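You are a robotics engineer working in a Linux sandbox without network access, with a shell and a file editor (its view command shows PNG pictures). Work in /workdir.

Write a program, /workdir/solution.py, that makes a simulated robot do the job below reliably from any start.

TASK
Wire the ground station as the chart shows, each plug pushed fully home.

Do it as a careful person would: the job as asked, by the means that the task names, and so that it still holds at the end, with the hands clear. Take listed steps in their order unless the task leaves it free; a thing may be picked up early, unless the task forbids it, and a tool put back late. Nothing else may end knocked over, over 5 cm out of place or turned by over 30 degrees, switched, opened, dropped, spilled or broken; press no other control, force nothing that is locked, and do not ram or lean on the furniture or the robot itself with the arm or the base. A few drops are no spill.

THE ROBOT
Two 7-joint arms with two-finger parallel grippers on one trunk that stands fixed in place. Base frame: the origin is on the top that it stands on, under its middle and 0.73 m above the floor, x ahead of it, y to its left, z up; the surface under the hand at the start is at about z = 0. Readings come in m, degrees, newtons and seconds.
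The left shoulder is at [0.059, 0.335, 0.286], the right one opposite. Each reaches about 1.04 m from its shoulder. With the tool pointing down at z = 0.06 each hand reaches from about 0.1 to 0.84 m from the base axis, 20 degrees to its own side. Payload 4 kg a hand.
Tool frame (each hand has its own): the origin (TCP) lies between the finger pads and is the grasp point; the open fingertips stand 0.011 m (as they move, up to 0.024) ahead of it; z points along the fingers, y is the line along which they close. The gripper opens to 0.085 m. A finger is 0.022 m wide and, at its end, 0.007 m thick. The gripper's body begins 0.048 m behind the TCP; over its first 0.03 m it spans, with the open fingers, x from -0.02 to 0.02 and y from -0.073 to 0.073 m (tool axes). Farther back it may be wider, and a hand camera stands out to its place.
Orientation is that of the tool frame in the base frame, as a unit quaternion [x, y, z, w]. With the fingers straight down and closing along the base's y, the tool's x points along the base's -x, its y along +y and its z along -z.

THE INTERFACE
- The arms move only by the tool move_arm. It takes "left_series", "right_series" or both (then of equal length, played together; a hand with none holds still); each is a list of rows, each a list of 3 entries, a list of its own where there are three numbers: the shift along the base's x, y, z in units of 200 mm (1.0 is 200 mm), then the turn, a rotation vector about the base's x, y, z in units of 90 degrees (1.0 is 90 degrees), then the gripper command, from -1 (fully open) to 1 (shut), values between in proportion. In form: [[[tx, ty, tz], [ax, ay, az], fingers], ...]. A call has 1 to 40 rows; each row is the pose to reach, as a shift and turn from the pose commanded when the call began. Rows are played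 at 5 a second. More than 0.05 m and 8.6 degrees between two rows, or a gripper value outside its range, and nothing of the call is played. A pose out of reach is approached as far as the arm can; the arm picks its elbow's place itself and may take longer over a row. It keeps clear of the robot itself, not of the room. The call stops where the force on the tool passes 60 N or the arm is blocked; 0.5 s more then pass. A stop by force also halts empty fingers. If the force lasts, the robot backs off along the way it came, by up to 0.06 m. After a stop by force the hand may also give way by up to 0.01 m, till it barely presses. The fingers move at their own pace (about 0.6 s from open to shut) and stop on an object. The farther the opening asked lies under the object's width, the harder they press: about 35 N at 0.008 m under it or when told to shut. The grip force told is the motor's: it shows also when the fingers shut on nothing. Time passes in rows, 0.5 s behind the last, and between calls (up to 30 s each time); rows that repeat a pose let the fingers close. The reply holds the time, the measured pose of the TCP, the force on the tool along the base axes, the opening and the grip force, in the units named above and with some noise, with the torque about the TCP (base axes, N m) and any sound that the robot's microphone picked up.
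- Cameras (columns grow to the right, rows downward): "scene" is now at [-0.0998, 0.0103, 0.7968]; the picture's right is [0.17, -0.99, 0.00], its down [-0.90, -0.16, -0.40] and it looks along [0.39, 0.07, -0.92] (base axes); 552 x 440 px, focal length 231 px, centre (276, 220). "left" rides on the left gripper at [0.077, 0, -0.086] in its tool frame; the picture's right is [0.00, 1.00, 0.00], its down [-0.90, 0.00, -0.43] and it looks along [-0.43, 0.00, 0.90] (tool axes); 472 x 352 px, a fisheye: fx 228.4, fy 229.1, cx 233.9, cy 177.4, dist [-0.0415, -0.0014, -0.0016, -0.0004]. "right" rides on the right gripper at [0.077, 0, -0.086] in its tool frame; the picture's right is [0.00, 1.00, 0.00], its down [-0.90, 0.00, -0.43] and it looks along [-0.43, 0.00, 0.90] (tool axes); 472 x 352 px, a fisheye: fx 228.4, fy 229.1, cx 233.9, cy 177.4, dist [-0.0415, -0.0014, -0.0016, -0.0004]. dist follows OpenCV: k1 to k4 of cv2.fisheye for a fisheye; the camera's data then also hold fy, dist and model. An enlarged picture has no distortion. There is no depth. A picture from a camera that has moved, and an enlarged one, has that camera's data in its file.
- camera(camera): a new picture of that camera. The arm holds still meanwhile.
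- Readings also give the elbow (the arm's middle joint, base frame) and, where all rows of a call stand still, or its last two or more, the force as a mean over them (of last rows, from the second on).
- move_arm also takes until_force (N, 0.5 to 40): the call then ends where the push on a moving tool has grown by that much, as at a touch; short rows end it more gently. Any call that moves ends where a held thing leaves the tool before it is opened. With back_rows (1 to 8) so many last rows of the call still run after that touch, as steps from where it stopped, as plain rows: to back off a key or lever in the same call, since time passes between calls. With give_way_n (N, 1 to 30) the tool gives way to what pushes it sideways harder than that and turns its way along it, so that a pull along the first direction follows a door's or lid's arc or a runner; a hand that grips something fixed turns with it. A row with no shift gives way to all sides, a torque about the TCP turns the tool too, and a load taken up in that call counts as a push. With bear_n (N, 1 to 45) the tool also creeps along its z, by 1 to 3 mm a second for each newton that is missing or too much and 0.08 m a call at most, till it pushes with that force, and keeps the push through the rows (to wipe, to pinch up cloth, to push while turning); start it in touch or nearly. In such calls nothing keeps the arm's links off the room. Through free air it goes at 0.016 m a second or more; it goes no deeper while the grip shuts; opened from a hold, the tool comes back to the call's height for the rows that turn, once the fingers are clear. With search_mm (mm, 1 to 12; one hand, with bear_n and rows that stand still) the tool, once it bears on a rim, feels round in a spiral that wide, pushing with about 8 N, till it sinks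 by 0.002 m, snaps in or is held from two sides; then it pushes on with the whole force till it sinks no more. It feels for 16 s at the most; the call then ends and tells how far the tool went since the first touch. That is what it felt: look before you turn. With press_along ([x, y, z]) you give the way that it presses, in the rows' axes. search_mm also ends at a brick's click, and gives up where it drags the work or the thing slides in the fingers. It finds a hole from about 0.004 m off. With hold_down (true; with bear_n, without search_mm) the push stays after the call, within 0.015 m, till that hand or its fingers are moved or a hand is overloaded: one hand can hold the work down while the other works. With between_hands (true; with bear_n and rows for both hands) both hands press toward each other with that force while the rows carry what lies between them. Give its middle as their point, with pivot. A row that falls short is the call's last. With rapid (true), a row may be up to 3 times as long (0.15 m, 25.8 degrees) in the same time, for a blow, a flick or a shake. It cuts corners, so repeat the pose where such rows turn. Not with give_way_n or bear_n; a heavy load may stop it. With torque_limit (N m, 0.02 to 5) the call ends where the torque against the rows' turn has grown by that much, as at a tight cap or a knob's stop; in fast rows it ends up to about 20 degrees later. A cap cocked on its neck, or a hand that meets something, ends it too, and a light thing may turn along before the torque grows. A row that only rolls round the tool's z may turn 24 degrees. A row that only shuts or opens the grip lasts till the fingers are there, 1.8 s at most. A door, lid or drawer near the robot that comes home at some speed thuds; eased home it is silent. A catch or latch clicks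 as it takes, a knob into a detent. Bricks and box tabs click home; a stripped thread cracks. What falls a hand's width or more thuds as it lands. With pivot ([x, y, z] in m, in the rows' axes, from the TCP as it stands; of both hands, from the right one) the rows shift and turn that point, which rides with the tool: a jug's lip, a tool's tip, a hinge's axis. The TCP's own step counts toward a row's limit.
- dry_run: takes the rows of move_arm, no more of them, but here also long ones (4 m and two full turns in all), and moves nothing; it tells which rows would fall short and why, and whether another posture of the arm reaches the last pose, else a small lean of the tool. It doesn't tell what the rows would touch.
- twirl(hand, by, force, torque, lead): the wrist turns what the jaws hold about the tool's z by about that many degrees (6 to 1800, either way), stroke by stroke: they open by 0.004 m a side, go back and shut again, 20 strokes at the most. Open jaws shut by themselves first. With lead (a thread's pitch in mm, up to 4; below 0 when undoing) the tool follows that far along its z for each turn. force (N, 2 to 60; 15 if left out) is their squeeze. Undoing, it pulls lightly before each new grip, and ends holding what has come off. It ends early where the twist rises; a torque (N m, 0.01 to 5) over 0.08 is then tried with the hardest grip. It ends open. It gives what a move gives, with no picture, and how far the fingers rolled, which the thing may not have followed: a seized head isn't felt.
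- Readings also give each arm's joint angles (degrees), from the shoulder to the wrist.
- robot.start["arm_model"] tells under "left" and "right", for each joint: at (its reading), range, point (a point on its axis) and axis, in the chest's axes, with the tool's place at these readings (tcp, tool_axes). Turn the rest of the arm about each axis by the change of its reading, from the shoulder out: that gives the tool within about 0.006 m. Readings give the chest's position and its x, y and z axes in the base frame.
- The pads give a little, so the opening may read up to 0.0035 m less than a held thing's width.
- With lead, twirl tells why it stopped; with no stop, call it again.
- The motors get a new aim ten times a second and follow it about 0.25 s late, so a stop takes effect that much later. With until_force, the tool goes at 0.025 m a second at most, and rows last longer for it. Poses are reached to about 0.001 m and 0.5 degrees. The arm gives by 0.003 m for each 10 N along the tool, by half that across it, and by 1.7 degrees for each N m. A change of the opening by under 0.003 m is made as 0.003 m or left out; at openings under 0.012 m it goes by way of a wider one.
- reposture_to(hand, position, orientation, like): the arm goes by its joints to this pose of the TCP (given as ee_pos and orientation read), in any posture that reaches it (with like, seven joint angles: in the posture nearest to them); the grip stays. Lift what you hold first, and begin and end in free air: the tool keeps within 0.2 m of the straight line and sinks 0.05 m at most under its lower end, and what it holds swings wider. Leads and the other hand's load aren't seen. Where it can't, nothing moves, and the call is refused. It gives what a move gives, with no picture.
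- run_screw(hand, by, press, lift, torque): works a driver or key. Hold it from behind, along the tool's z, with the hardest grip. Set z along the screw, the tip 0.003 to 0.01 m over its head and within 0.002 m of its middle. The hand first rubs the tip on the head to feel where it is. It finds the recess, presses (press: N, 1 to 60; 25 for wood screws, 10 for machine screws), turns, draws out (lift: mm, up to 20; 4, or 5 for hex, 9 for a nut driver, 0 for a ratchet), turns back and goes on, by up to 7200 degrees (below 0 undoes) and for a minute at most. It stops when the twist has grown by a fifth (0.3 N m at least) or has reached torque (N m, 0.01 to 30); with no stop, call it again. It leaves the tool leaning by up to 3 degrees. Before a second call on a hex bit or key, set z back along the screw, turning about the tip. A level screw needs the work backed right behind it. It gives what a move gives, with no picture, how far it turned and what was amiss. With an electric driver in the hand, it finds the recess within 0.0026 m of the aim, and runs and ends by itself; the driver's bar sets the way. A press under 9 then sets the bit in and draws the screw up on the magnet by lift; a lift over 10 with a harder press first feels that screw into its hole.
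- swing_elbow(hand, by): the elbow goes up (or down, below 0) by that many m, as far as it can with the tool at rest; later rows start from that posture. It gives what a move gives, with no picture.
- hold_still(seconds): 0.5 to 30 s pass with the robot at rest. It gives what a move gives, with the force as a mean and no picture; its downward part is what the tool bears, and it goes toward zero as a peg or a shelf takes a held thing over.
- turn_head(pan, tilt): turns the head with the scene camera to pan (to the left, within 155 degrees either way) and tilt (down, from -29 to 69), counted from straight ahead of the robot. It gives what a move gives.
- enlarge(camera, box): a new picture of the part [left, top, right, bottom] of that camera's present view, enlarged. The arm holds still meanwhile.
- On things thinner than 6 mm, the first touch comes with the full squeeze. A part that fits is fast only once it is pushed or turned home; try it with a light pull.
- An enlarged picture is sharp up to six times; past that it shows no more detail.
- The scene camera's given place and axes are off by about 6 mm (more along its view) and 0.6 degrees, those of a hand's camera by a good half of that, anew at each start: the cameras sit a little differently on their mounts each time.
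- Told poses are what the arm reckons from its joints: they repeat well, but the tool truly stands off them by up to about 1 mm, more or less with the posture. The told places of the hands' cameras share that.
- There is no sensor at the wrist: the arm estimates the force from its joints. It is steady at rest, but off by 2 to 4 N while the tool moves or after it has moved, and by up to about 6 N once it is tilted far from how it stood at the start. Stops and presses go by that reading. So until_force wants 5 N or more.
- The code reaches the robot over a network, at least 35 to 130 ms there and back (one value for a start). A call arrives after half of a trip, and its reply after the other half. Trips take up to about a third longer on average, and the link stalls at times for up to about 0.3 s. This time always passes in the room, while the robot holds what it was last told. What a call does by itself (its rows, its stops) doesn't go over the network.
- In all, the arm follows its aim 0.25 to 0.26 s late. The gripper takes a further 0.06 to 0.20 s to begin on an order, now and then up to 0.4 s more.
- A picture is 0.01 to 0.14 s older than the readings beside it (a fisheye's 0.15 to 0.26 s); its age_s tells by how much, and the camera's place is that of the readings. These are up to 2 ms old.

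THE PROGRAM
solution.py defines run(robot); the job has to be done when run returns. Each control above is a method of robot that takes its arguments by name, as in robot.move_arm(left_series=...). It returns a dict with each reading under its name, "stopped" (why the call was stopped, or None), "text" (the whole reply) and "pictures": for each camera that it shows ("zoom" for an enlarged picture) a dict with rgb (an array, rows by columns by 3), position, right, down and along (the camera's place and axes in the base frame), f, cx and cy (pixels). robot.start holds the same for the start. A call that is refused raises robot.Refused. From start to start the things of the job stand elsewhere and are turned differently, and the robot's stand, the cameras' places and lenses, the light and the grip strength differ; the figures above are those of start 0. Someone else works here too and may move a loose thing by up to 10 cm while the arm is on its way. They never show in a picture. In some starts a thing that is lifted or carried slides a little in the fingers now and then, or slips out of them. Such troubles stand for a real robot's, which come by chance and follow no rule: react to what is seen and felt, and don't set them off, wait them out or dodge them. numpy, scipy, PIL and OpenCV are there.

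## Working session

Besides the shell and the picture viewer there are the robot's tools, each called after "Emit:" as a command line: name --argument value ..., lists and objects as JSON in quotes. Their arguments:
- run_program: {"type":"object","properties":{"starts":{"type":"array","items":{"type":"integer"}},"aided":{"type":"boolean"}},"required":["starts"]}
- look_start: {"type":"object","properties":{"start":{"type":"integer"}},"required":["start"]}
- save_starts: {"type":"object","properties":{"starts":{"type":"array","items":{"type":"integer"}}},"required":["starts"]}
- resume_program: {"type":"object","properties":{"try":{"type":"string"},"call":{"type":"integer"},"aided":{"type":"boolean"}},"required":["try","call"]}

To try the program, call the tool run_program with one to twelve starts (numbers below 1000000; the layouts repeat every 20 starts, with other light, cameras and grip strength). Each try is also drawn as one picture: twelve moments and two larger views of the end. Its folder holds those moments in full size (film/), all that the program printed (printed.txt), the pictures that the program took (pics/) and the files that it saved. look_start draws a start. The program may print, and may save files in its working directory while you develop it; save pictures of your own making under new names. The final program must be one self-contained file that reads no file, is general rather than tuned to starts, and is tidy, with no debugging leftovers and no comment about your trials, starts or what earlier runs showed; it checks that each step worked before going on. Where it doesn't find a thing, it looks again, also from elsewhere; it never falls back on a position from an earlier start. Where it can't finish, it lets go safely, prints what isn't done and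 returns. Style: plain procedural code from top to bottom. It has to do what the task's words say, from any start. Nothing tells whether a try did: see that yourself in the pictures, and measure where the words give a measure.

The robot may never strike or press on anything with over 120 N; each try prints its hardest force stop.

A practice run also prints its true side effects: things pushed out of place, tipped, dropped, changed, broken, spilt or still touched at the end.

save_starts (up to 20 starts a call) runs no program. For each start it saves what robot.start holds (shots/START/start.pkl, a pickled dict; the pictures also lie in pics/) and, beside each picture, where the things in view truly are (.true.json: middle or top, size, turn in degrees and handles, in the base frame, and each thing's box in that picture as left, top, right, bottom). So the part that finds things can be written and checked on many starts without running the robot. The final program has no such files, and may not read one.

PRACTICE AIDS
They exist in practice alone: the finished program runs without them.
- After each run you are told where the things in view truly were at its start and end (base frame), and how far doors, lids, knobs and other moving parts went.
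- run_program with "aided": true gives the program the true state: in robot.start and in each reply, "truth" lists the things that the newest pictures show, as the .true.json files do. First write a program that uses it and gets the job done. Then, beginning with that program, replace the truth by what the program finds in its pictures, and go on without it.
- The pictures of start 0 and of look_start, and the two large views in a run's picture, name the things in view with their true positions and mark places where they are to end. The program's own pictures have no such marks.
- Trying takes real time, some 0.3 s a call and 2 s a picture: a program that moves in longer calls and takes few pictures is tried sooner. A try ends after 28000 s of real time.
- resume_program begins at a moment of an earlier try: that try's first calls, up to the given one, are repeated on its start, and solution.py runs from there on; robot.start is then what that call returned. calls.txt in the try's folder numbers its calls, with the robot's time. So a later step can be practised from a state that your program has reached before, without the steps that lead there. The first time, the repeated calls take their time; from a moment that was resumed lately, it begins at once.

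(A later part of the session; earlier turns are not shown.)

```bash
cd /workdir && ls dev && wc -l dev/p*.py && cat dev/p1_basic.py
```

```text
__pycache__
build.py
core.py
devextra.py
devtools.py
ed.py
hands.py
hooks.py
lg.sh
lib.py
looks.py
p1_basic.py
p2_chart.py
p3_leads.py
p4_motion.py
p5_cameras.py
p6_survey.py
p7_plan.py
p8_act.py
p9_main.py
sheet.py
sum.sh
t1.py
t2.py
t3.py
t4.py
t5.py
t6.py
t7.py
v1_dev.py
v2_core.py
  178 dev/p1_basic.py
   71 dev/p2_chart.py
  134 dev/p3_leads.py
  220 dev/p4_motion.py
  181 dev/p5_cameras.py
  120 dev/p6_survey.py
  324 dev/p7_plan.py
  236 dev/p8_act.py
   86 dev/p9_main.py
 1550 total
"""Wires the ground station as its chart shows.

Each lead is taken by one plug after the other. The head camera finds the station, reads the chart and
follows the cords; the hand cameras do the fine work at the plugs and at the sockets.
"""
import itertools

import cv2
import numpy as np
from scipy import ndimage
from scipy.interpolate import interp1d
from scipy.optimize import least_squares
from scipy.spatial.transform import Rotation

RED, YELLOW = 0, 1
COLOUR_NAMES = ('power', 'video')
HANDS = ('left', 'right')
UP = np.array([0.0, 0.0, 1.0])

# The robot's measures in metres.
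SIDES = {'left': 1, 'right': -1}
SHOULDERS = {'left': np.array([0.059, 0.335, 0.286]), 'right': np.array([0.059, -0.335, 0.286])}
FINGERS_DOWN = Rotation.from_quat([0, 1, 0, 0])
FINGERTIP, FINGER_SIDE, WRIST_BACK = 0.0244, 0.011, 0.307
# The fingers' edges on the camera's side at an opening of 0.012: y, span in z, outward change of light; z, span in y.
FINGER_LONG_EDGES = ((0.0075, -0.011, 0.02, 1), (0.0126, -0.011, 0.01, -1), (0.0184, -0.01, 0.006, 1))
FINGER_CROSS_EDGES = ((0.0214, 0.0063, 0.012), (-0.0124, 0.008, 0.012), (0.0124, 0.013, 0.016))
FULL_OPENING, NARROW_OPENING = 0.085, 0.021
TRAVEL_HEIGHT, CARRY_HEIGHT, HOVER, LOOK_GAP = 0.13, 0.105, 0.055, 0.035
WRIST_MIDDLES = {False: np.radians(145), True: np.radians(-5)}

# The station's own measures in metres. Its frame: u into the socket faces, v to the left, z up.
SOCKET_V = 0.253 - np.array([0, 0.054, 0.115, 0.167, 0.219, 0.279, 0.331, 0.383, 0.4525, 0.5065])
SOCKET_COLOURS = (RED, YELLOW, YELLOW, RED, YELLOW, RED, RED, RED, YELLOW, RED)
SOCKET_Z = 0.042
RING_RADIUS = 0.009
STATION_HALF, STATION_TOP = 0.3, 0.072

# A plug's measures, from the middle of its body along its pin, and the cord between two boots.
BODY_END, BODY_SIDE, BOOT_END = 0.013, 0.006, -0.023
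PIN_LENGTHS = (0.009, 0.013)
CORD_LENGTH = 0.40
GRASP_BACK = 0.006
# Where the top of a plug changes colour: place along the pin, height over the axis, change of colour toward the pin.
PLUG_EDGES = ((-0.023, 0.002, -1), (-0.013, 0.005, 1), (0.0127, 0.0057, -1))
# The span of pitches that a held plug may seem to have while it sits level.
PITCH_DOUBT = (-0.01, 0.04)


# ---------------------------------------------------------------- geometry

def heading_vector(angle):
    return np.array([np.cos(angle), np.sin(angle), 0.0])


def wrap(angle):
    return (angle + np.pi) % (2 * np.pi) - np.pi


def unit(vector):
    return vector / (np.linalg.norm(vector, axis=-1, keepdims=True) + 1e-12)


def to_base(station, u, v, z=0.0):
    """Station coordinates as a point of the base frame."""
    u, v, z = (np.asarray(a, float)[..., None] for a in np.broadcast_arrays(u, v, z))
    return station['origin'] + u * heading_vector(station['yaw']) + v * heading_vector(station['yaw'] + np.pi / 2) + z * UP


def to_station(station, points):
    """The u and v of base frame points."""
    shift = np.asarray(points)[..., :2] - station['origin'][:2]
    return np.stack([shift @ heading_vector(station['yaw'] + turn)[:2] for turn in (0, np.pi / 2)], -1)


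def project(picture, points):
    """Pixel places of base frame points."""
    d = np.asarray(points, float) - picture['position']
    x, y, z = d @ picture['right'], d @ picture['down'], d @ picture['along']
    if picture.get('model') == 'fisheye':
        r = np.hypot(x, y) + 1e-12
        theta = np.arctan2(r, z)
        scale = theta * (1 + sum(k * theta ** (2 * i + 2) for i, k in enumerate(picture['dist']))) / r
    else:
        scale = 1 / np.maximum(z, 1e-6)
    return np.stack([picture['cx'] + picture['f'] * x * scale,
                     picture['cy'] + picture.get('fy', picture['f']) * y * scale], -1) - 0.5


def back_project(picture, pixels, point, normal):
    """Where the rays of an undistorted picture's pixels meet a plane."""
    pixels = np.asarray(pixels, float) + 0.5
    rays = ((pixels[..., :1] - picture['cx']) / picture['f'] * picture['right']
            + (pixels[..., 1:] - picture['cy']) / picture.get('fy', picture['f']) * picture['down'] + picture['along'])
    return picture['position'] + rays * (((point - picture['position']) @ normal) / (rays @ normal))[..., None]


def resample(pictures, points):
    """The colours that the pictures show at a grid of points, and where any picture shows them."""
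    out = np.zeros(points.shape, np.float32)
    best = np.zeros(points.shape[:2], np.float32)
    for picture in pictures:
        px = project(picture, points).astype(np.float32)
        height, width = picture['rgb'].shape[:2]
        inset = np.minimum(np.minimum(px[..., 0], width - 1 - px[..., 0]), np.minimum(px[..., 1], height - 1 - px[..., 1]))
        take = inset > best
        out[take] = cv2.remap(picture['rgb'].astype(np.float32), px[..., 0], px[..., 1], cv2.INTER_LINEAR)[take]
        best = np.maximum(best, inset)
    return out, best > 0


def ramp(value, low, high):
    return np.clip((value - low) / (high - low), 0, 1)


def disc(radius):
    span = np.arange(-int(radius), int(radius) + 1)
    return (np.hypot(*np.meshgrid(span, span)) <= radius).astype(np.uint8)


def colour_maps(rgb):
    """How red and how yellow each pixel is, from 0 to 1."""
    r, g, b = (rgb[..., i].astype(np.float32) for i in range(3))
    warm = (r - g) / (r + g + 12)
    golden = (g - b) / (g + b + 12)
    red = ramp(warm, 0.10, 0.36) * (1 - ramp(golden, 0.25, 0.45) * (1 - ramp(warm, 0.25, 0.4)))
    yellow = ramp(golden, 0.22, 0.48) * ramp(warm, -0.07, 0.02) * (1 - ramp(warm, 0.25, 0.4))
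    return np.stack([red, yellow]).astype(np.float32)


# ---------------------------------------------------------------- the station in the head camera

def ring_spots(pictures, height):
    """Base frame places and colours of small red and yellow spots, taken to lie at that height."""
    spots = []
    for picture in pictures:
        maps = colour_maps(picture['rgb'])
        for colour in (RED, YELLOW):
            mask = ndimage.binary_fill_holes(maps[colour] > 0.5).astype(np.uint8)
            mask = cv2.morphologyEx(mask, cv2.MORPH_CLOSE, np.ones((2, 2), np.uint8))
            _, _, stats, centres = cv2.connectedComponentsWithStats(mask)
            for (_, _, w, h, area), centre in zip(stats[1:], centres[1:]):
                point = back_project(picture, centre, height * UP, UP)
                pixel = (point - picture['position']) @ picture['along'] / picture['f']
                if 3e-5 < area * pixel ** 2 < 3.2e-4 and max(w, h) * pixel < 0.026:
                    spots.append((point[0], point[1], colour))
    return np.array(spots).reshape(-1, 3)


def fit_station(points, sockets):
    """The station frame that puts those sockets nearest to the points."""
    v = SOCKET_V[sockets]
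    slope, middle = np.polyfit(v, np.asarray(points)[:, :2], 1)
    left = unit(slope)
    origin = np.mean(np.asarray(points)[:, :2] - v[:, None] * left, 0)
    return {'origin': np.append(origin, 0.0), 'yaw': np.arctan2(left[1], left[0]) - np.pi / 2}


def find_station(pictures):
    """Matches the row of socket rings. Gives the station frame, or None."""
    spots = ring_spots(pictures, SOCKET_Z)
    colours = np.array(SOCKET_COLOURS)
    best, best_score = None, 5.0
    for a, b in itertools.permutations(spots, 2):
        gap = np.linalg.norm(a[:2] - b[:2])
        for i, j in itertools.combinations(range(len(colours)), 2):
            span = SOCKET_V[i] - SOCKET_V[j]
            if j < i + 4 or (colours[i], colours[j]) != (a[2], b[2]) or abs(gap - span) > 0.03 * span:
                continue
            places = a[:2] + (b[:2] - a[:2]) * ((SOCKET_V[i] - SOCKET_V) / span)[:, None]
            miss = np.linalg.norm(places[:, None] - spots[:, :2], axis=2) + (colours[:, None] != spots[:, 2])
            score = np.sum(1 - ramp(miss.min(1), 0.001, 0.007))
            seen = np.flatnonzero(miss.min(1) < 0.005)
            if score > best_score:
                station = fit_station(spots[miss.argmin(1)[seen]], seen)
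                if station['origin'] @ heading_vector(station['yaw']) > 0:
                    best, best_score = dict(station, seen=seen, points=spots[miss.argmin(1)[seen], :2]), score
    return best
```

```bash
cd /workdir && cat dev/p7_plan.py
```

```text
# ---------------------------------------------------------------- choosing how to take hold
# Obstacles are rows of x, y, z and radius. A grasp holds a plug's pin, body or cord, some way along it.

def balls(points, radius):
    points = np.reshape(points, (-1, 3))
    return np.column_stack([points, np.full(len(points), radius)])


def plug_balls(plug):
    axis = heading_vector(plug['heading'])
    return np.vstack([balls(plug['centre'] + np.outer(along, axis), radius) for along, radius in (
        (np.linspace(-0.007, 0.007, 4), BODY_SIDE), ([-0.015, -0.02], 0.004), ([0.016, 0.02, 0.024], 0.002))])


def fixed_obstacles(bot, sockets):
    """The station, plugs in the given sockets and bulky things on the table."""
    station = bot['station']
    v = np.arange(-STATION_HALF, STATION_HALF, 0.005)
    rows = [(-0.003, 0.003), (0, 0.025), (0, 0.05), (0, STATION_TOP), (0.015, STATION_TOP)]
    points = [to_base(station, u, v, z) for u, z in rows + [(0.03, z) for z in (0.08, 0.1, 0.12, 0.15)]]
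    points += [to_base(station, np.arange(0, 0.1, 0.005), end, z) for end in v[[0, -1]] for z in (0.02, STATION_TOP)]
    plugs = [balls(to_base(station, np.arange(-0.04, 0, 0.006), SOCKET_V[socket], SOCKET_Z), BODY_SIDE) for socket in sockets]
    return np.vstack([balls(np.vstack(points + [bot['bulky'] + 0.03 * UP]), 0.003)] + plugs)


def plug_obstacles(bot, plug):
    return np.vstack([plug_balls(other) for other in all_plugs(bot['leads']) if other is not plug])


def cord_obstacles(bot, plug, slope):
    """All cords but this plug's own half. A cord that lies on the plug is raised and falls off at that slope."""
    found = []
    for other in all_plugs(bot['leads']):
        if other is not plug:
            path = ndimage.zoom(other['path'], (2, 1), order=1) - 0.001 * UP
            along, across, _ = Rotation.from_euler('z', -plug['heading']).apply(path - plug['centre']).T
            crossing = path[(np.abs(along + 0.003) < 0.018) & (np.abs(across) < 0.004)]
            if len(crossing) and view_values(bot['view'], bot['view']['maps'][other['colour']], crossing).max() > 0.5:
                path[:, 2] = np.maximum(path[:, 2], 0.014 - slope * np.hypot(along, across))
            found.append(balls(path, 0.002))
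    return np.vstack(found)


def clearance(pose, opening, obstacles):
    """How far the gripper at that pose stays from the obstacles."""
    x, y, z = turn_of(pose).inv().apply(obstacles[:, :3] - pose[:3]).T
    above_tip = FINGERTIP - z
    heights = [0.0, 0.008, 0.016, 0.038, 0.051, 0.072, 0.095]
    wide = np.interp(above_tip, heights, np.r_[opening / 2 + np.array([0.007, 0.007, 0.013, 0.016, 0.032]), 0.058, 0.066])
    ahead = np.interp(above_tip, heights, [0.011, 0.011, 0.014, 0.014, 0.02, 0.022, 0.055])
    behind = np.interp(above_tip, heights, [0.011, 0.011, 0.014, 0.014, 0.02, 0.04, 0.1])
    gaps = np.max([np.abs(y) - wide, x - behind, -x - ahead, -above_tip], 0)
    return np.min(gaps - obstacles[:, 3])


def grasp_pose(grasp):
    """The fingertips' middle comes over the grasp's point at the grasp's height."""
    pose = make_pose(grasp['point'] * [1, 1, 0] + grasp['tips'] * UP, grasp['heading'], grasp['lean'])
    return shifted(pose, -(FINGERTIP - 0.0013 * bool(np.any(grasp['lean']))) * turn_of(pose).apply(UP))


def plug_grasp(plug, tips=0.0018, opening=NARROW_OPENING, cost=0.0, along=-GRASP_BACK):
    return {'point': plug['centre'] + along * heading_vector(plug['heading']), 'heading': plug['heading'],
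            'tips': plug['centre'][2] - BODY_SIDE + tips, 'lean': np.zeros(3), 'opening': opening, 'along': along,
            'part': 'body' if along < BODY_END + FINGER_SIDE else 'pin', 'cost': cost}


def cord_grasps(bot, plug):
    """The grasps on the stretch of a plug's cord that is seen to lie on the table."""
    path, grasps = plug['path'], []
    tint = view_values(bot['view'], bot['view']['maps'][plug['colour']], path)
    for k in range(2, len(path) - 1, 2):
        if tint[k] > 0.5 and path[k, 2] < 0.006:
            grasps.append({'point': path[k], 'heading': np.arctan2(*(path[k - 1] - path[k + 1])[1::-1]), 'tips': 0.0008,
                           'lean': np.zeros(3), 'opening': 0.014, 'along': BOOT_END - 0.006 * k, 'part': 'cord',
                           'cost': 0.8 + 0.04 * k})
    return grasps


def leaning(station, grasp, degrees):
    """The grasp with the hand leaning away from the station, raised so that the lower finger clears the table."""
    lean, across = np.radians(degrees), abs(np.sin(grasp['heading'] - station['yaw']))
    rise = np.sin(lean) * (across * (grasp['opening'] / 2 + 0.005) + (1 - across) * FINGER_SIDE)
    return dict(grasp, lean=-lean * heading_vector(station['yaw'] + np.pi / 2), tips=max(grasp['tips'], 0.001 + rise),
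                cost=grasp['cost'] + 0.2 + 1.2 * lean)


def plugging_grasps(bot, plug):
    """The grasps from which a plug can go straight into a socket."""
    grasps = [plug_grasp(plug), plug_grasp(plug, 0.0045, cost=0.1), plug_grasp(plug, 0.0045, 0.017, 0.3)]
    if plug['socket'] is None and abs(np.sin(plug['heading'] - bot['station']['yaw'])) > 0.9:
        grasps += [leaning(bot['station'], grasps[0], 7), leaning(bot['station'], dict(grasps[2], tips=0.0), 13)]
    return grasps if plug['score'] else []


def shifting_grasps(bot, plug):
    """The grasps by which a plug can be moved on the table: by any part of it or by its cord, upright or leaning."""
    grasps = cord_grasps(bot, plug)
    grasps += [leaning(bot['station'], grasp, degrees) for grasp in grasps[:4] for degrees in (7, 13)]
    if plug['score']:
        grasps += [plug_grasp(plug), plug_grasp(plug, 0.0045, cost=0.1), plug_grasp(plug, 0.003, 0.012, 0.7, 0.026)]
        grasps += [plug_grasp(plug, 0.0045, 0.017, 0.3 + 12 * abs(along), along) for along in (-0.016, -0.006, 0.006, 0.012, 0.018)]
        grasps += [leaning(bot['station'], grasp, degrees) for degrees in (7, 13, 19, 25, 30)
                   for grasp in (plug_grasp(plug), plug_grasp(plug, opening=0.017, cost=0.2))]
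    return grasps + [dict(grasp, heading=grasp['heading'] + np.pi, cost=grasp['cost'] + 0.3) for grasp in grasps]


def failure_cost(bot, hand, grasp):
    """Grows with each failure of a grasp of this kind nearby, the more so the more alike it was."""
    spread = 0.12 if grasp['part'] == 'cord' else 0.022
    return sum((1 - ramp(np.linalg.norm(earlier['point'] - grasp['point']), 0.004, spread))
               * (0.5 + 0.25 * (earlier['hand'] == hand) + 0.25 * (abs(earlier['tips'] - grasp['tips']) < 0.001))
               for earlier in bot['failed'] if earlier['part'] == grasp['part'])


def rated_grasps(bot, plug, grasps):
    """The grasps that keep clear of the station, for either hand, each with its cost, the best first."""
    fixed = fixed_obstacles(bot, filled_sockets(bot) - {plug['socket']})
    loose = np.vstack([plug_obstacles(bot, plug), cord_obstacles(bot, plug, 0.2)])
    rated = []
    for grasp in grasps:
        pose = grasp_pose(grasp)
        crowding = np.interp(clearance(pose, grasp['opening'], loose), [-0.006, -0.002, 0.0004], [2.5, 1.5, 0])
        if plug['socket'] is not None or clearance(pose, grasp['opening'], fixed) > 0:
            rated += [dict(grasp, hand=hand, cost=grasp['cost'] + crowding + strain(bot, hand, pose) + failure_cost(bot, hand, grasp))
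                      for hand in bot['stations'] if strain(bot, hand, pose) < 1.1]
    return sorted(rated, key=lambda grasp: grasp['cost'])


def hold_of(pose, plug):
    """How a plug sits in fingers that shut at this pose: its middle in the tool frame, and how its pin points up."""
    centre, axis = turn_of(pose).inv().apply([plug['centre'] - pose[:3], heading_vector(plug['heading'])])
    return {'centre': centre * [1, 0, 1], 'pitch': -np.arcsin(axis[2])}


def held_point(hold, along, above=0.0):
    """A point of the held plug in the tool frame."""
    cos, sin = np.cos(hold['pitch']), np.sin(hold['pitch'])
    return hold['centre'] - np.stack([along * cos - above * sin, 0 * cos, along * sin + above * cos], -1)


def socket_pose(bot, hand, socket, gap, hold):
    """The pose that brings the held plug's pin in line with the socket and its body to that gap before it."""
    station, pin = bot['stations'][hand], PIN_LENGTHS[SOCKET_COLOURS[socket]]
    pose = make_pose(np.zeros(3), station['yaw'], np.clip(hold['pitch'], -0.2, 0.08) * heading_vector(station['yaw'] + np.pi / 2))
    return shifted(pose, to_base(station, pin - gap, SOCKET_V[socket], SOCKET_Z) - turn_of(pose).apply(held_point(hold, BODY_END + pin)))


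# ---------------------------------------------------------------- choosing the next step
# A step takes a plug by a grasp and either puts it into a socket or sets it down at a pose.

def cheapest_first(steps):
    return sorted(steps, key=lambda step: step['cost'])


def seat_pose(bot, socket):
    return grasp_pose(plug_grasp(seated_plug(bot['station'], socket)))


def socket_cost(bot, hand, socket):
    return strain(bot, hand, seat_pose(bot, socket)) + 0.4 * bot['missed'].count((hand, socket))


def plugging_steps(bot, lead, plug, socket):
    steps = []
    for grasp in rated_grasps(bot, plug, plugging_grasps(bot, plug)):
        hand, poses = grasp['hand'], (grasp_pose(grasp), seat_pose(bot, socket))
        before, after = (twist_of(bot, hand, pose) + SIDES[hand] * from_shoulder(hand, pose)[1] for pose in poses)
        if strain(bot, hand, poses[1]) < 1.1:
            steps.append({'lead': lead, 'plug': plug, 'grasp': grasp, 'socket': socket,
                          'cost': grasp['cost'] + socket_cost(bot, hand, socket) + 0.8 * ramp(abs(after - before), 2.8, 4.2)})
    return cheapest_first(steps)


def pushing_cost(bot, lead, plug, place):
    """How much bringing a plug to that place may push its lead's other end out past the station's ends."""
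    other = other_end(lead, plug)
    away = other['centre'] - plug['centre']
    push = np.clip(0.4 * (np.linalg.norm(away) - np.linalg.norm(other['centre'] - place)), 0, 0.05) * (other['socket'] is None)
    before, after = (abs(to_station(bot['station'], other['centre'] + shift * unit(away))[1] + 0.02) for shift in (0, push))
    return 3 * (ramp(after, 0.3, 0.39) - ramp(before, 0.3, 0.39))


def resting_places(bot, lead, plug, hands):
    """Shifts and turns that would bring a plug to where those hands can take it from straight above, the best first."""
    station, other = bot['station'], other_end(lead, plug)
    fixed, plugs, cords = fixed_obstacles(bot, range(len(SOCKET_V))), plug_obstacles(bot, plug), cord_obstacles(bot, plug, 0.0)
    places = []
    for du, dv, turn in itertools.product(np.arange(-0.16, 0.161, 0.02), np.arange(-0.16, 0.161, 0.02), (0, -0.7, 0.7)):
        u, v = to_station(station, plug['centre']) + [du, dv]
        centre = to_base(station, u, v, BODY_SIDE)
        taut = ramp(np.linalg.norm(centre - other['centre']), 0.41, 0.47)
        if 0.03 < np.hypot(du, dv) < 0.17 and -0.3 < u < -0.05 and abs(v + 0.015) < 0.335 and (taut < 0.2 or other['socket'] is None):
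            pose = grasp_pose(plug_grasp({'centre': centre, 'heading': plug['heading'] + turn}))
            cost = (np.interp(clearance(pose, NARROW_OPENING, fixed), [-0.005, 0.004, 0.016], [3, 1, 0])
                    + np.interp(clearance(pose, NARROW_OPENING, plugs), [0, 0.015], [1.5, 0])
                    + np.interp(clearance(pose, NARROW_OPENING, cords), [-0.008, -0.002, 0.006], [1.5, 0.35, 0])
                    + min(strain(bot, hand, pose) for hand in hands) + 0.5 * taut + ramp(abs(v + 0.015), 0.28, 0.335)
                    + pushing_cost(bot, lead, plug, centre) + 7 * np.hypot(du, dv) + 0.5 * abs(turn))
            places.append({'shift': centre - plug['centre'], 'turn': turn, 'cost': cost})
    return cheapest_first(places)


def shifting_steps(bot, lead, plug, socket=None):
    """Ways to bring a plug to a place from where it can go into the socket, or into any."""
    hands = [hand for hand in bot['stations'] if socket is None or strain(bot, hand, seat_pose(bot, socket)) < 0.8]
    places, fixed = resting_places(bot, lead, plug, hands or bot['stations']), fixed_obstacles(bot, range(len(SOCKET_V)))
    steps = []
    for grasp in rated_grasps(bot, plug, shifting_grasps(bot, plug))[:16]:
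        far_back = grasp['along'] < -0.07
        for place in places:
            shift, turn = place['shift'], place['turn']
            if (turn and (far_back or np.any(grasp['lean']))) or (far_back and unit(shift) @ unit(grasp['point'] - plug['centre']) < 0.6):
                continue
            target = grasp_pose(dict(grasp, point=grasp['point'] + shift, heading=grasp['heading'] + turn))
            if strain(bot, grasp['hand'], target) < 0.9 and clearance(target, grasp['opening'], fixed) > 0:
                steps.append({'lead': lead, 'plug': plug, 'grasp': grasp, 'socket': None, 'target': target,
                              'cost': grasp['cost'] + place['cost']})
                break
    return cheapest_first(steps)


def loop_of(station, pair):
    """About where a lead will lie once it joins the two sockets."""
    left, right = SOCKET_V[list(pair)]
    angle = np.linspace(0, np.pi, 40)
    depth = np.interp(abs(left - right), [0.06, 0.17, 0.33], [0.17, 0.15, 0.09])
    return to_base(station, -0.036 - depth * np.sin(angle) ** 0.7, (left + right) / 2 + (left - right) / 2 * np.cos(angle))


def opening_steps(bot, lead, pair):
    """The steps that begin a loose lead. Near leads and wide spans come first, loops that would cover plugs last."""
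    station = bot['station']
    ends = sorted(lead, key=lambda end: -to_station(station, end['centre'])[1])
    others = [end['centre'] for other in bot['leads'] if other is not lead for end in other if end['socket'] is None]
    nearness = np.array([np.linalg.norm(loop_of(station, pair)[:, :2] - centre[:2], axis=1).min() for centre in others])
    options = [plugging_steps(bot, lead, end, socket) for end, socket in zip(ends, pair)]
    depth = -to_station(station, np.vstack([end['path'] for end in lead]))[:, 0].mean()
    cost = (0.5 * np.sum(1 - ramp(nearness, 0.02, 0.06)) + 8 * depth - 3 * np.ptp(SOCKET_V[list(pair)])
            + sum(0.5 * (not steps) + 1.5 * np.linalg.norm(end['centre'] - socket_place(station, socket))
                  for steps, end, socket in zip(options, ends, pair)))
    steps = [dict(step, pair=pair) for steps in options for step in steps]
    for step in steps:
        step['cost'] += cost + pushing_cost(bot, lead, step['plug'], socket_place(station, step['socket']))
    return steps


def is_cramped(bot, plug):
    """Whether the station, with its sockets filled, would leave no room to take the plug from straight above."""
    return clearance(grasp_pose(plug_grasp(plug)), NARROW_OPENING, fixed_obstacles(bot, range(len(SOCKET_V)))) < 0


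def walls_in(bot, step, plugs):
    """Whether wiring the step's lead would fill a socket over one of these plugs of other leads."""
    others = [plug for plug in plugs if not any(plug is end for end in step['lead'])]
    return any(np.abs(to_station(bot['station'], plug['centre'])[1] - SOCKET_V[list(step['pair'])]).min() < 0.07 for plug in others)


def lies_against(other, plug):
    points = np.vstack([other['path'], plug_balls(other)[:, :3]])
    return other is not plug and other['socket'] is None and np.linalg.norm(points - plug['centre'], axis=1).min() < 0.025


def within(steps, limit):
    return (step for step in steps if step['grasp']['cost'] < limit)


def possible_steps(bot):
    """The steps worth taking, the most pressing first. The longer nothing has helped, the less choosy it is."""
    partners = {a: b for pair in bot['pairs'] for a, b in (pair, pair[::-1])}
    ends = [(lead, plug) for lead in bot['leads'] for plug in lead]
    patience, last_resorts = 0.15 * bot['idle'], []
    for lead, plug in ends:
        if plug['socket'] is not None and plug['socket'] not in bot['home']:
            yield from within(plugging_steps(bot, lead, plug, plug['socket']), 4)
    for lead, plug in ends:
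        socket = partners.get(other_end(lead, plug)['socket'])
        if plug['socket'] is None and socket is not None and socket not in filled_sockets(bot):
            direct = plugging_steps(bot, lead, plug, socket)
            yield from within(direct, 1.1 + patience)
            shifts = shifting_steps(bot, lead, plug, socket)
            yield from within(shifts, 2.2 + patience)
            yield from within(direct, 2.2 + patience)
            for other_lead, other in ends:
                if lies_against(other, plug):
                    yield from within(shifting_steps(bot, other_lead, other), 2 - patience)
            last_resorts += direct + shifts
    loose = [lead for lead in bot['leads'] if not sockets_of(lead)]
    free = [pair for pair in bot['pairs'] if not filled_sockets(bot) & set(pair)]
    steps = cheapest_first(step for lead in loose for pair in free if SOCKET_COLOURS[pair[0]] == lead[0]['colour']
                           for step in opening_steps(bot, lead, pair))
    cramped = [plug for plug in all_plugs(loose) if bot['idle'] < 8 and plug['score'] and is_cramped(bot, plug)]
    yield from within((step for step in steps if any(step['plug'] is plug for plug in cramped) and not walls_in(bot, step, cramped)), 1.1)
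    for lead, plug in sorted(ends, key=lambda end: -to_station(bot['station'], end[1]['centre'])[0]):
        if any(plug is other for other in cramped):
            yield from within(shifting_steps(bot, lead, plug), 2.6)
    yield from within(steps, 1.4 + patience)
    shifts = [step for lead in loose for plug in lead for step in shifting_steps(bot, lead, plug)]
    yield from sorted(last_resorts + shifts + steps, key=lambda step: step['grasp']['cost'] + 0.1 * step['cost'])


def step_poses(bot, step):
    """The poses of a step from the hand's present place to where it is high up again."""
    hand, pose = step['grasp']['hand'], grasp_pose(step['grasp'])
    way = way_over(present_pose(bot, hand), pose)
    if step['socket'] is None:
        return way + [step['target'], at_height(step['target'], TRAVEL_HEIGHT)]
    before, home = (socket_pose(bot, hand, step['socket'], gap, hold_of(pose, step['plug'])) for gap in (LOOK_GAP, -0.02))
    return way + way_over(pose, before, CARRY_HEIGHT) + [home]


def next_step(bot):
    """The most pressing step that the arm can reach through, or None."""
    refused = []
    for step in possible_steps(bot):
        hand, poses = step['grasp']['hand'], step_poses(bot, step)
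        ends = np.r_[SIDES[hand], poses[2][:4], poses[-1][:4]]
        if not any(np.linalg.norm(ends - other) < 0.01 for other in refused):
            if in_reach(bot, hand, poses):
                return step
            refused.append(ends)
    return None
```

```bash
cd /workdir && cat dev/p4_motion.py dev/p9_main.py
```

```text
# ---------------------------------------------------------------- moving the hands
# A pose is seven numbers: the TCP's place, the heading of a held plug, and the tool's lean as a rotation vector.

def other_hand(hand):
    return HANDS[hand == HANDS[0]]


def make_pose(position, heading, lean=(0.0, 0.0, 0.0)):
    return np.concatenate([position, [heading], lean])


def shifted(pose, shift):
    return make_pose(pose[:3] + shift, pose[3], pose[4:])


def at_height(pose, height):
    return shifted(pose, (height - pose[2]) * UP)


def turn_of(pose):
    return Rotation.from_rotvec(pose[4:]) * Rotation.from_euler('z', pose[3]) * FINGERS_DOWN


def raised(pose, rise):
    return shifted(pose, rise * UP)


def present_pose(bot, hand):
    turn = Rotation.from_quat(bot['readings'][hand + '_orientation'])
    lean = Rotation.align_vectors([turn.apply(UP)], [-UP])[0]
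    heading = (lean.inv() * turn * FINGERS_DOWN.inv()).as_rotvec()[2]
    return make_pose(bot['readings'][hand + '_ee_pos'], heading, lean.as_rotvec())


def from_shoulder(hand, pose):
    """How far the wrist at that pose lies from the shoulder's upright axis, and in which direction."""
    x, y = pose[:2] + WRIST_BACK * np.array([pose[5], -pose[4]]) - SHOULDERS[hand][:2]
    return np.hypot(x, y), np.arctan2(y, x)


def twist_of(bot, hand, pose, middle=None):
    """A pose's heading against the arm's direction, counted outward and within the wrist's range."""
    if middle is None:
        middle = WRIST_MIDDLES[bot['flipped'][hand]]
    return middle + wrap(SIDES[hand] * (pose[3] - from_shoulder(hand, pose)[1]) - middle)


def strain(bot, hand, pose):
    """0 for a pose that the arm takes with ease, 1 or more for one that it probably can't take.

    Hard are a long or short reach, a far turn of the last joint, and a lean that stretches the wrist straight.
    """
    reach, azimuth = from_shoulder(hand, pose)
    off_middle = np.degrees(abs(twist_of(bot, hand, pose) - WRIST_MIDDLES[bot['flipped'][hand]]))
    sideways, inward = (pose[4:] @ heading_vector(azimuth + turn) for turn in (0, np.pi / 2))
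    bend = np.hypot(max(2.4 * (reach - 0.205) + 3.5 * (pose[2] - 0.03) + inward, 0), sideways)
    stretched = ramp(-bend, -0.25, -0.1) * ramp(np.linalg.norm(pose[4:]), 0, 0.1)
    return 1.2 * (ramp(reach, 0.62, 0.76) + ramp(-reach, -0.28, -0.225) + ramp(off_middle, 140, 180) + stretched)


def path_through(bot, hand, poses, step):
    """Close poses from the present one through the given ones. A long way is turned as the wrist's range allows."""
    now = present_pose(bot, hand)
    last_joint = np.radians(bot['readings'][hand + '_joint angles'][6])
    twist_now = twist_of(bot, hand, now, (0 if bot['flipped'][hand] else np.pi) - last_joint)
    path, last = [], now
    for pose in poses:
        pose = pose.copy()
        pose[3] = last[3] + wrap(pose[3] - last[3])
        far = np.linalg.norm(pose[:2] - last[:2]) > 0.08 or abs(pose[3] - last[3]) > 0.6
        if far:
            pose[3] = (now[3] + from_shoulder(hand, pose)[1] - from_shoulder(hand, now)[1]
                       + SIDES[hand] * (twist_of(bot, hand, pose) - twist_now))
        leg = np.linspace(last, pose, 100)
        outward = leg[:, :2] - SHOULDERS[hand][:2]
        reach = np.linalg.norm(outward, axis=1, keepdims=True)
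        leg[:, :2] += far * unit(outward) * np.maximum(min(reach[0, 0], reach[-1, 0], 0.28) - reach, 0)
        change = np.diff(leg, axis=0, prepend=leg[:1])
        turn = np.abs(change[:, 3]) + np.linalg.norm(change[:, 4:], axis=1)
        rows = np.cumsum(np.maximum(np.linalg.norm(change[:, :3], axis=1) / step, turn / np.radians(8)) + 1e-9)
        path += list(interp1d(rows, leg, axis=0)(np.linspace(0, rows[-1], int(rows[-1]) + 2)[1:]))
        last = pose
    return path


def rows_for(bot, hand, path):
    now = present_pose(bot, hand)
    rows, last = [], np.zeros(3)
    for pose in path:
        turn = (turn_of(pose) * turn_of(now).inv()).as_rotvec()
        last = min((turn + laps * 2 * np.pi * unit(turn) for laps in (0, -1, 1)), key=lambda t: np.linalg.norm(t - last))
        rows.append([((pose[:3] - now[:3]) / 0.2).tolist(), (last / (np.pi / 2)).tolist(), bot['fingers'][hand]])
    return rows


def command(bot, name, **arguments):
    """Calls a control that moves the robot and notes the readings. A refusal counts as a stop."""
    try:
        reply = getattr(bot['robot'], name)(**arguments)
    except bot['robot'].Refused:
        return {'stopped': 'refused'}
    bot['readings'].update(reply)
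    return reply


def play(bot, hand, rows, **options):
    return command(bot, 'move_arm', **{hand + '_series': rows}, **options)


def move(bot, hand, poses, step=0.035, **options):
    """Moves the hand through the poses. Gives the last reply."""
    path = path_through(bot, hand, poses, step)
    path.append(path[-1])
    for first in range(0, len(path), 40):
        reply = play(bot, hand, rows_for(bot, hand, path[first:first + 40]), **options)
        if reply['stopped']:
            break
    return reply


def arrive(bot, hand, poses, step=0.035, tolerance=0.0025, **options):
    """Moves through the poses in free air and tells whether the hand came to the last one."""
    for way in (poses, poses[-1:], poses[-1:]):
        if move(bot, hand, way, step, **options)['stopped']:
            return False
        now = present_pose(bot, hand)
        miss, twist = np.linalg.norm(now[:3] - poses[-1][:3]), (turn_of(now) * turn_of(poses[-1]).inv()).magnitude()
        if miss < tolerance and twist < 10 * tolerance + 0.01:
            return True
        if miss > 0.03 or twist > 0.3:
            break
    return False


def in_reach(bot, hand, poses):
    path = path_through(bot, hand, poses, 0.035)
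    corners = [k for k, pose in enumerate(path) if any(np.allclose(pose[:3], given[:3]) for given in poses)]
    chosen = sorted(set(corners + list(range(0, len(path), len(path) // (40 - len(corners)) + 1))))
    try:
        reply = bot['robot'].dry_run(**{hand + '_series': rows_for(bot, hand, [path[k] for k in chosen])})
    except bot['robot'].Refused:
        return False
    return 'fall short' not in reply['text']


def still_rows(bot, hand):
    return [[[0, 0, 0], [0, 0, 0], bot['fingers'][hand]]] * 3


def aim_fingers(bot, hand, opening):
    """Sets the opening that the next move will carry out."""
    bot['fingers'][hand] = 1 - 2 * opening / FULL_OPENING


def set_fingers(bot, hand, opening):
    """Opens or shuts the fingers on the spot and gives the opening that they reach."""
    aim_fingers(bot, hand, opening)
    play(bot, hand, still_rows(bot, hand))
    return bot['readings'][hand + '_gripper_width']


def way_over(start, pose, height=TRAVEL_HEIGHT):
    """Up, across and down to the pose."""
    return [at_height(start, max(start[2], height)), at_height(pose, max(pose[2], height)), pose]


def park_pose(bot, hand):
    """A pose out of the head camera's view of the leads and not behind the station's front."""
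    for reach, azimuth in [(0.38, 42)] + [(0.30, azimuth) for azimuth in range(42, -91, -4)]:
        azimuth = SIDES[hand] * np.radians(azimuth)
        position = SHOULDERS[hand] * [1, 1, 0] + reach * heading_vector(azimuth) + 0.22 * UP
        if to_station(bot['station'], position)[0] < 0.02:
            break
    return make_pose(position, azimuth + SIDES[hand] * np.radians(20 if bot['flipped'][hand] else 60))


def take_posture(bot, hand, flipped):
    """Brings the arm into its plain posture with the elbow up, its wrist turned over or not, high above the table."""
    for reach, turn in ((0.44, -10), (0.5, -20), (0.4, 10)):
        if is_twisted(bot, hand):
            command(bot, 'swing_elbow', hand=hand, by=0.2)
        now = present_pose(bot, hand)
        azimuth = from_shoulder(hand, park_pose(bot, hand))[1] + SIDES[hand] * np.radians(turn)
        pose = make_pose(SHOULDERS[hand] + reach * heading_vector(azimuth), now[3] + azimuth - from_shoulder(hand, now)[1])
        move(bot, hand, list(np.linspace(at_height(now, pose[2]), pose, 12)))
        if present_pose(bot, hand)[2] > pose[2] - 0.05:
            pose[3] = azimuth + SIDES[hand] * np.radians(20 if flipped else 60)
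            like = [-SIDES[hand] * np.degrees(azimuth), 22, 0, 87] + ([165, -75, -20] if flipped else [0, 75, 120])
            command(bot, 'reposture_to', hand=hand, position=pose[:3].tolist(), orientation=turn_of(pose).as_quat().tolist(), like=like)
            bot['flipped'][hand] = bot['readings'][hand + '_joint angles'][5] < 0
        if bot['flipped'][hand] == flipped and not is_twisted(bot, hand):
            break


def is_twisted(bot, hand):
    joints = bot['readings'][hand + '_joint angles']
    return joints[1] < 0 or abs(joints[2]) > 100 or (joints[5] < 0) != bot['flipped'][hand]


def park(bot, hand):
    """Takes the hand out of the way and sets the elbow upright again."""
    pose, now = park_pose(bot, hand), present_pose(bot, hand)
    if np.linalg.norm(pose[:3] - now[:3]) > 0.02:
        arrive(bot, hand, way_over(now, pose), 0.04, 0.02)
        if is_twisted(bot, hand):
            take_posture(bot, hand, bot['flipped'][hand])
            arrive(bot, hand, [park_pose(bot, hand)], 0.04, 0.02)
        aside = heading_vector(from_shoulder(hand, pose)[1] + np.pi / 2)
        if abs((bot['readings'][hand + '_elbow'] - SHOULDERS[hand]) @ aside) > 0.07:
            command(bot, 'swing_elbow', hand=hand, by=0.2)


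def choose_wrist(bot, hand):
    """Turns the wrist over if its last joint would otherwise come to its end at the sockets."""
    poses = [make_pose(to_base(bot['station'], -0.04, v), bot['station']['yaw']) for v in SOCKET_V]
    flipped = min(twist_of(bot, hand, pose, 0.0) for pose in poses) < 0
    if flipped != bot['flipped'][hand]:
        take_posture(bot, hand, flipped)


# ---------------------------------------------------------------- the job

def get_ready(bot):
    """Finds the station, reads the chart and sets the cameras right. Gives what is amiss, or None."""
    bot['station'] = locate_station(bot)
    if bot['station'] is None:
        return 'The station was not found.'
    for hand in HANDS:
        choose_wrist(bot, hand)
        park(bot, hand)
    bot['pairs'] = look_at_chart(bot)
    if bot['pairs'] is None:
        return 'The chart could not be read.'
    face_leads(bot)
    for turn, hand in itertools.product((0.0, 0.5), HANDS):
        if hand not in bot['stations']:
            arrive(bot, hand, [park_pose(bot, hand) + make_pose(-0.1 * turn * UP, SIDES[hand] * turn)])
            station = measure_station(bot, hand) if correct_hand_camera(bot, hand) else None
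            if station is not None:
                bot['stations'][hand] = station
    if not bot['stations']:
        return 'Neither hand camera found the sockets.'
    station = next(iter(bot['stations'].values()))
    correct_head_camera(bot, station)
    bot['station'] = station
    return None


def missing_pairs(bot):
    wired = [sockets_of(lead) for lead in bot['leads']]
    return [pair for pair in bot['pairs'] if pair not in wired or not set(pair) <= bot['home']]


def wire_up(bot):
    """Looks and takes one step at a time, until all is wired or nothing helps any more."""
    for _ in range(90):
        look_at_leads(bot)
        if not missing_pairs(bot):
            for socket in range(len(SOCKET_V)):
                visit_seat(bot, socket)
        if not missing_pairs(bot) or bot['idle'] > 24:
            return
        step = next_step(bot)
        bot['idle'] += 1
        if step is None:
            face_leads(bot, 15 * (-1) ** bot['idle'])
        elif not take(bot, step):
            bot['failed'].append(step['grasp'])
        elif step['socket'] is None:
            shift(bot, step)
        elif plug_in(bot, step):
            bot['idle'] = 0


def clear_hands(bot):
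    """Lowers and lets go whatever is still held, and takes both hands away."""
    for hand in HANDS:
        if bot['fingers'][hand] == 1:
            move(bot, hand, [at_height(present_pose(bot, hand), FINGERTIP + 0.004)], 0.004, until_force=8)
            let_go(bot, hand)
        park(bot, hand)


def run(robot):
    bot = {'robot': robot, 'readings': dict(robot.start), 'fingers': dict.fromkeys(HANDS, -1.0),
           'flipped': {hand: robot.start[hand + '_joint angles'][5] < 0 for hand in HANDS},
           'errors': {camera: np.zeros(6) for camera in HANDS + ('scene',)},
           'stations': {}, 'leads': [], 'home': set(), 'failed': [], 'missed': [], 'idle': 0}
    try:
        amiss = get_ready(bot)
    except robot.Refused as refusal:
        amiss = f'A call was refused: {refusal}'
    if amiss:
        print(amiss, 'Nothing is wired.')
        return
    try:
        wire_up(bot)
    except robot.Refused as refusal:
        print('A call was refused:', refusal)
    clear_hands(bot)
    for a, b in missing_pairs(bot):
        print(f'Not done: the {COLOUR_NAMES[SOCKET_COLOURS[a]]} lead between sockets {a + 1} and {b + 1} from the left.')
    if not missing_pairs(bot):
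        print('All leads are wired as the chart shows, and every plug is home.')
```

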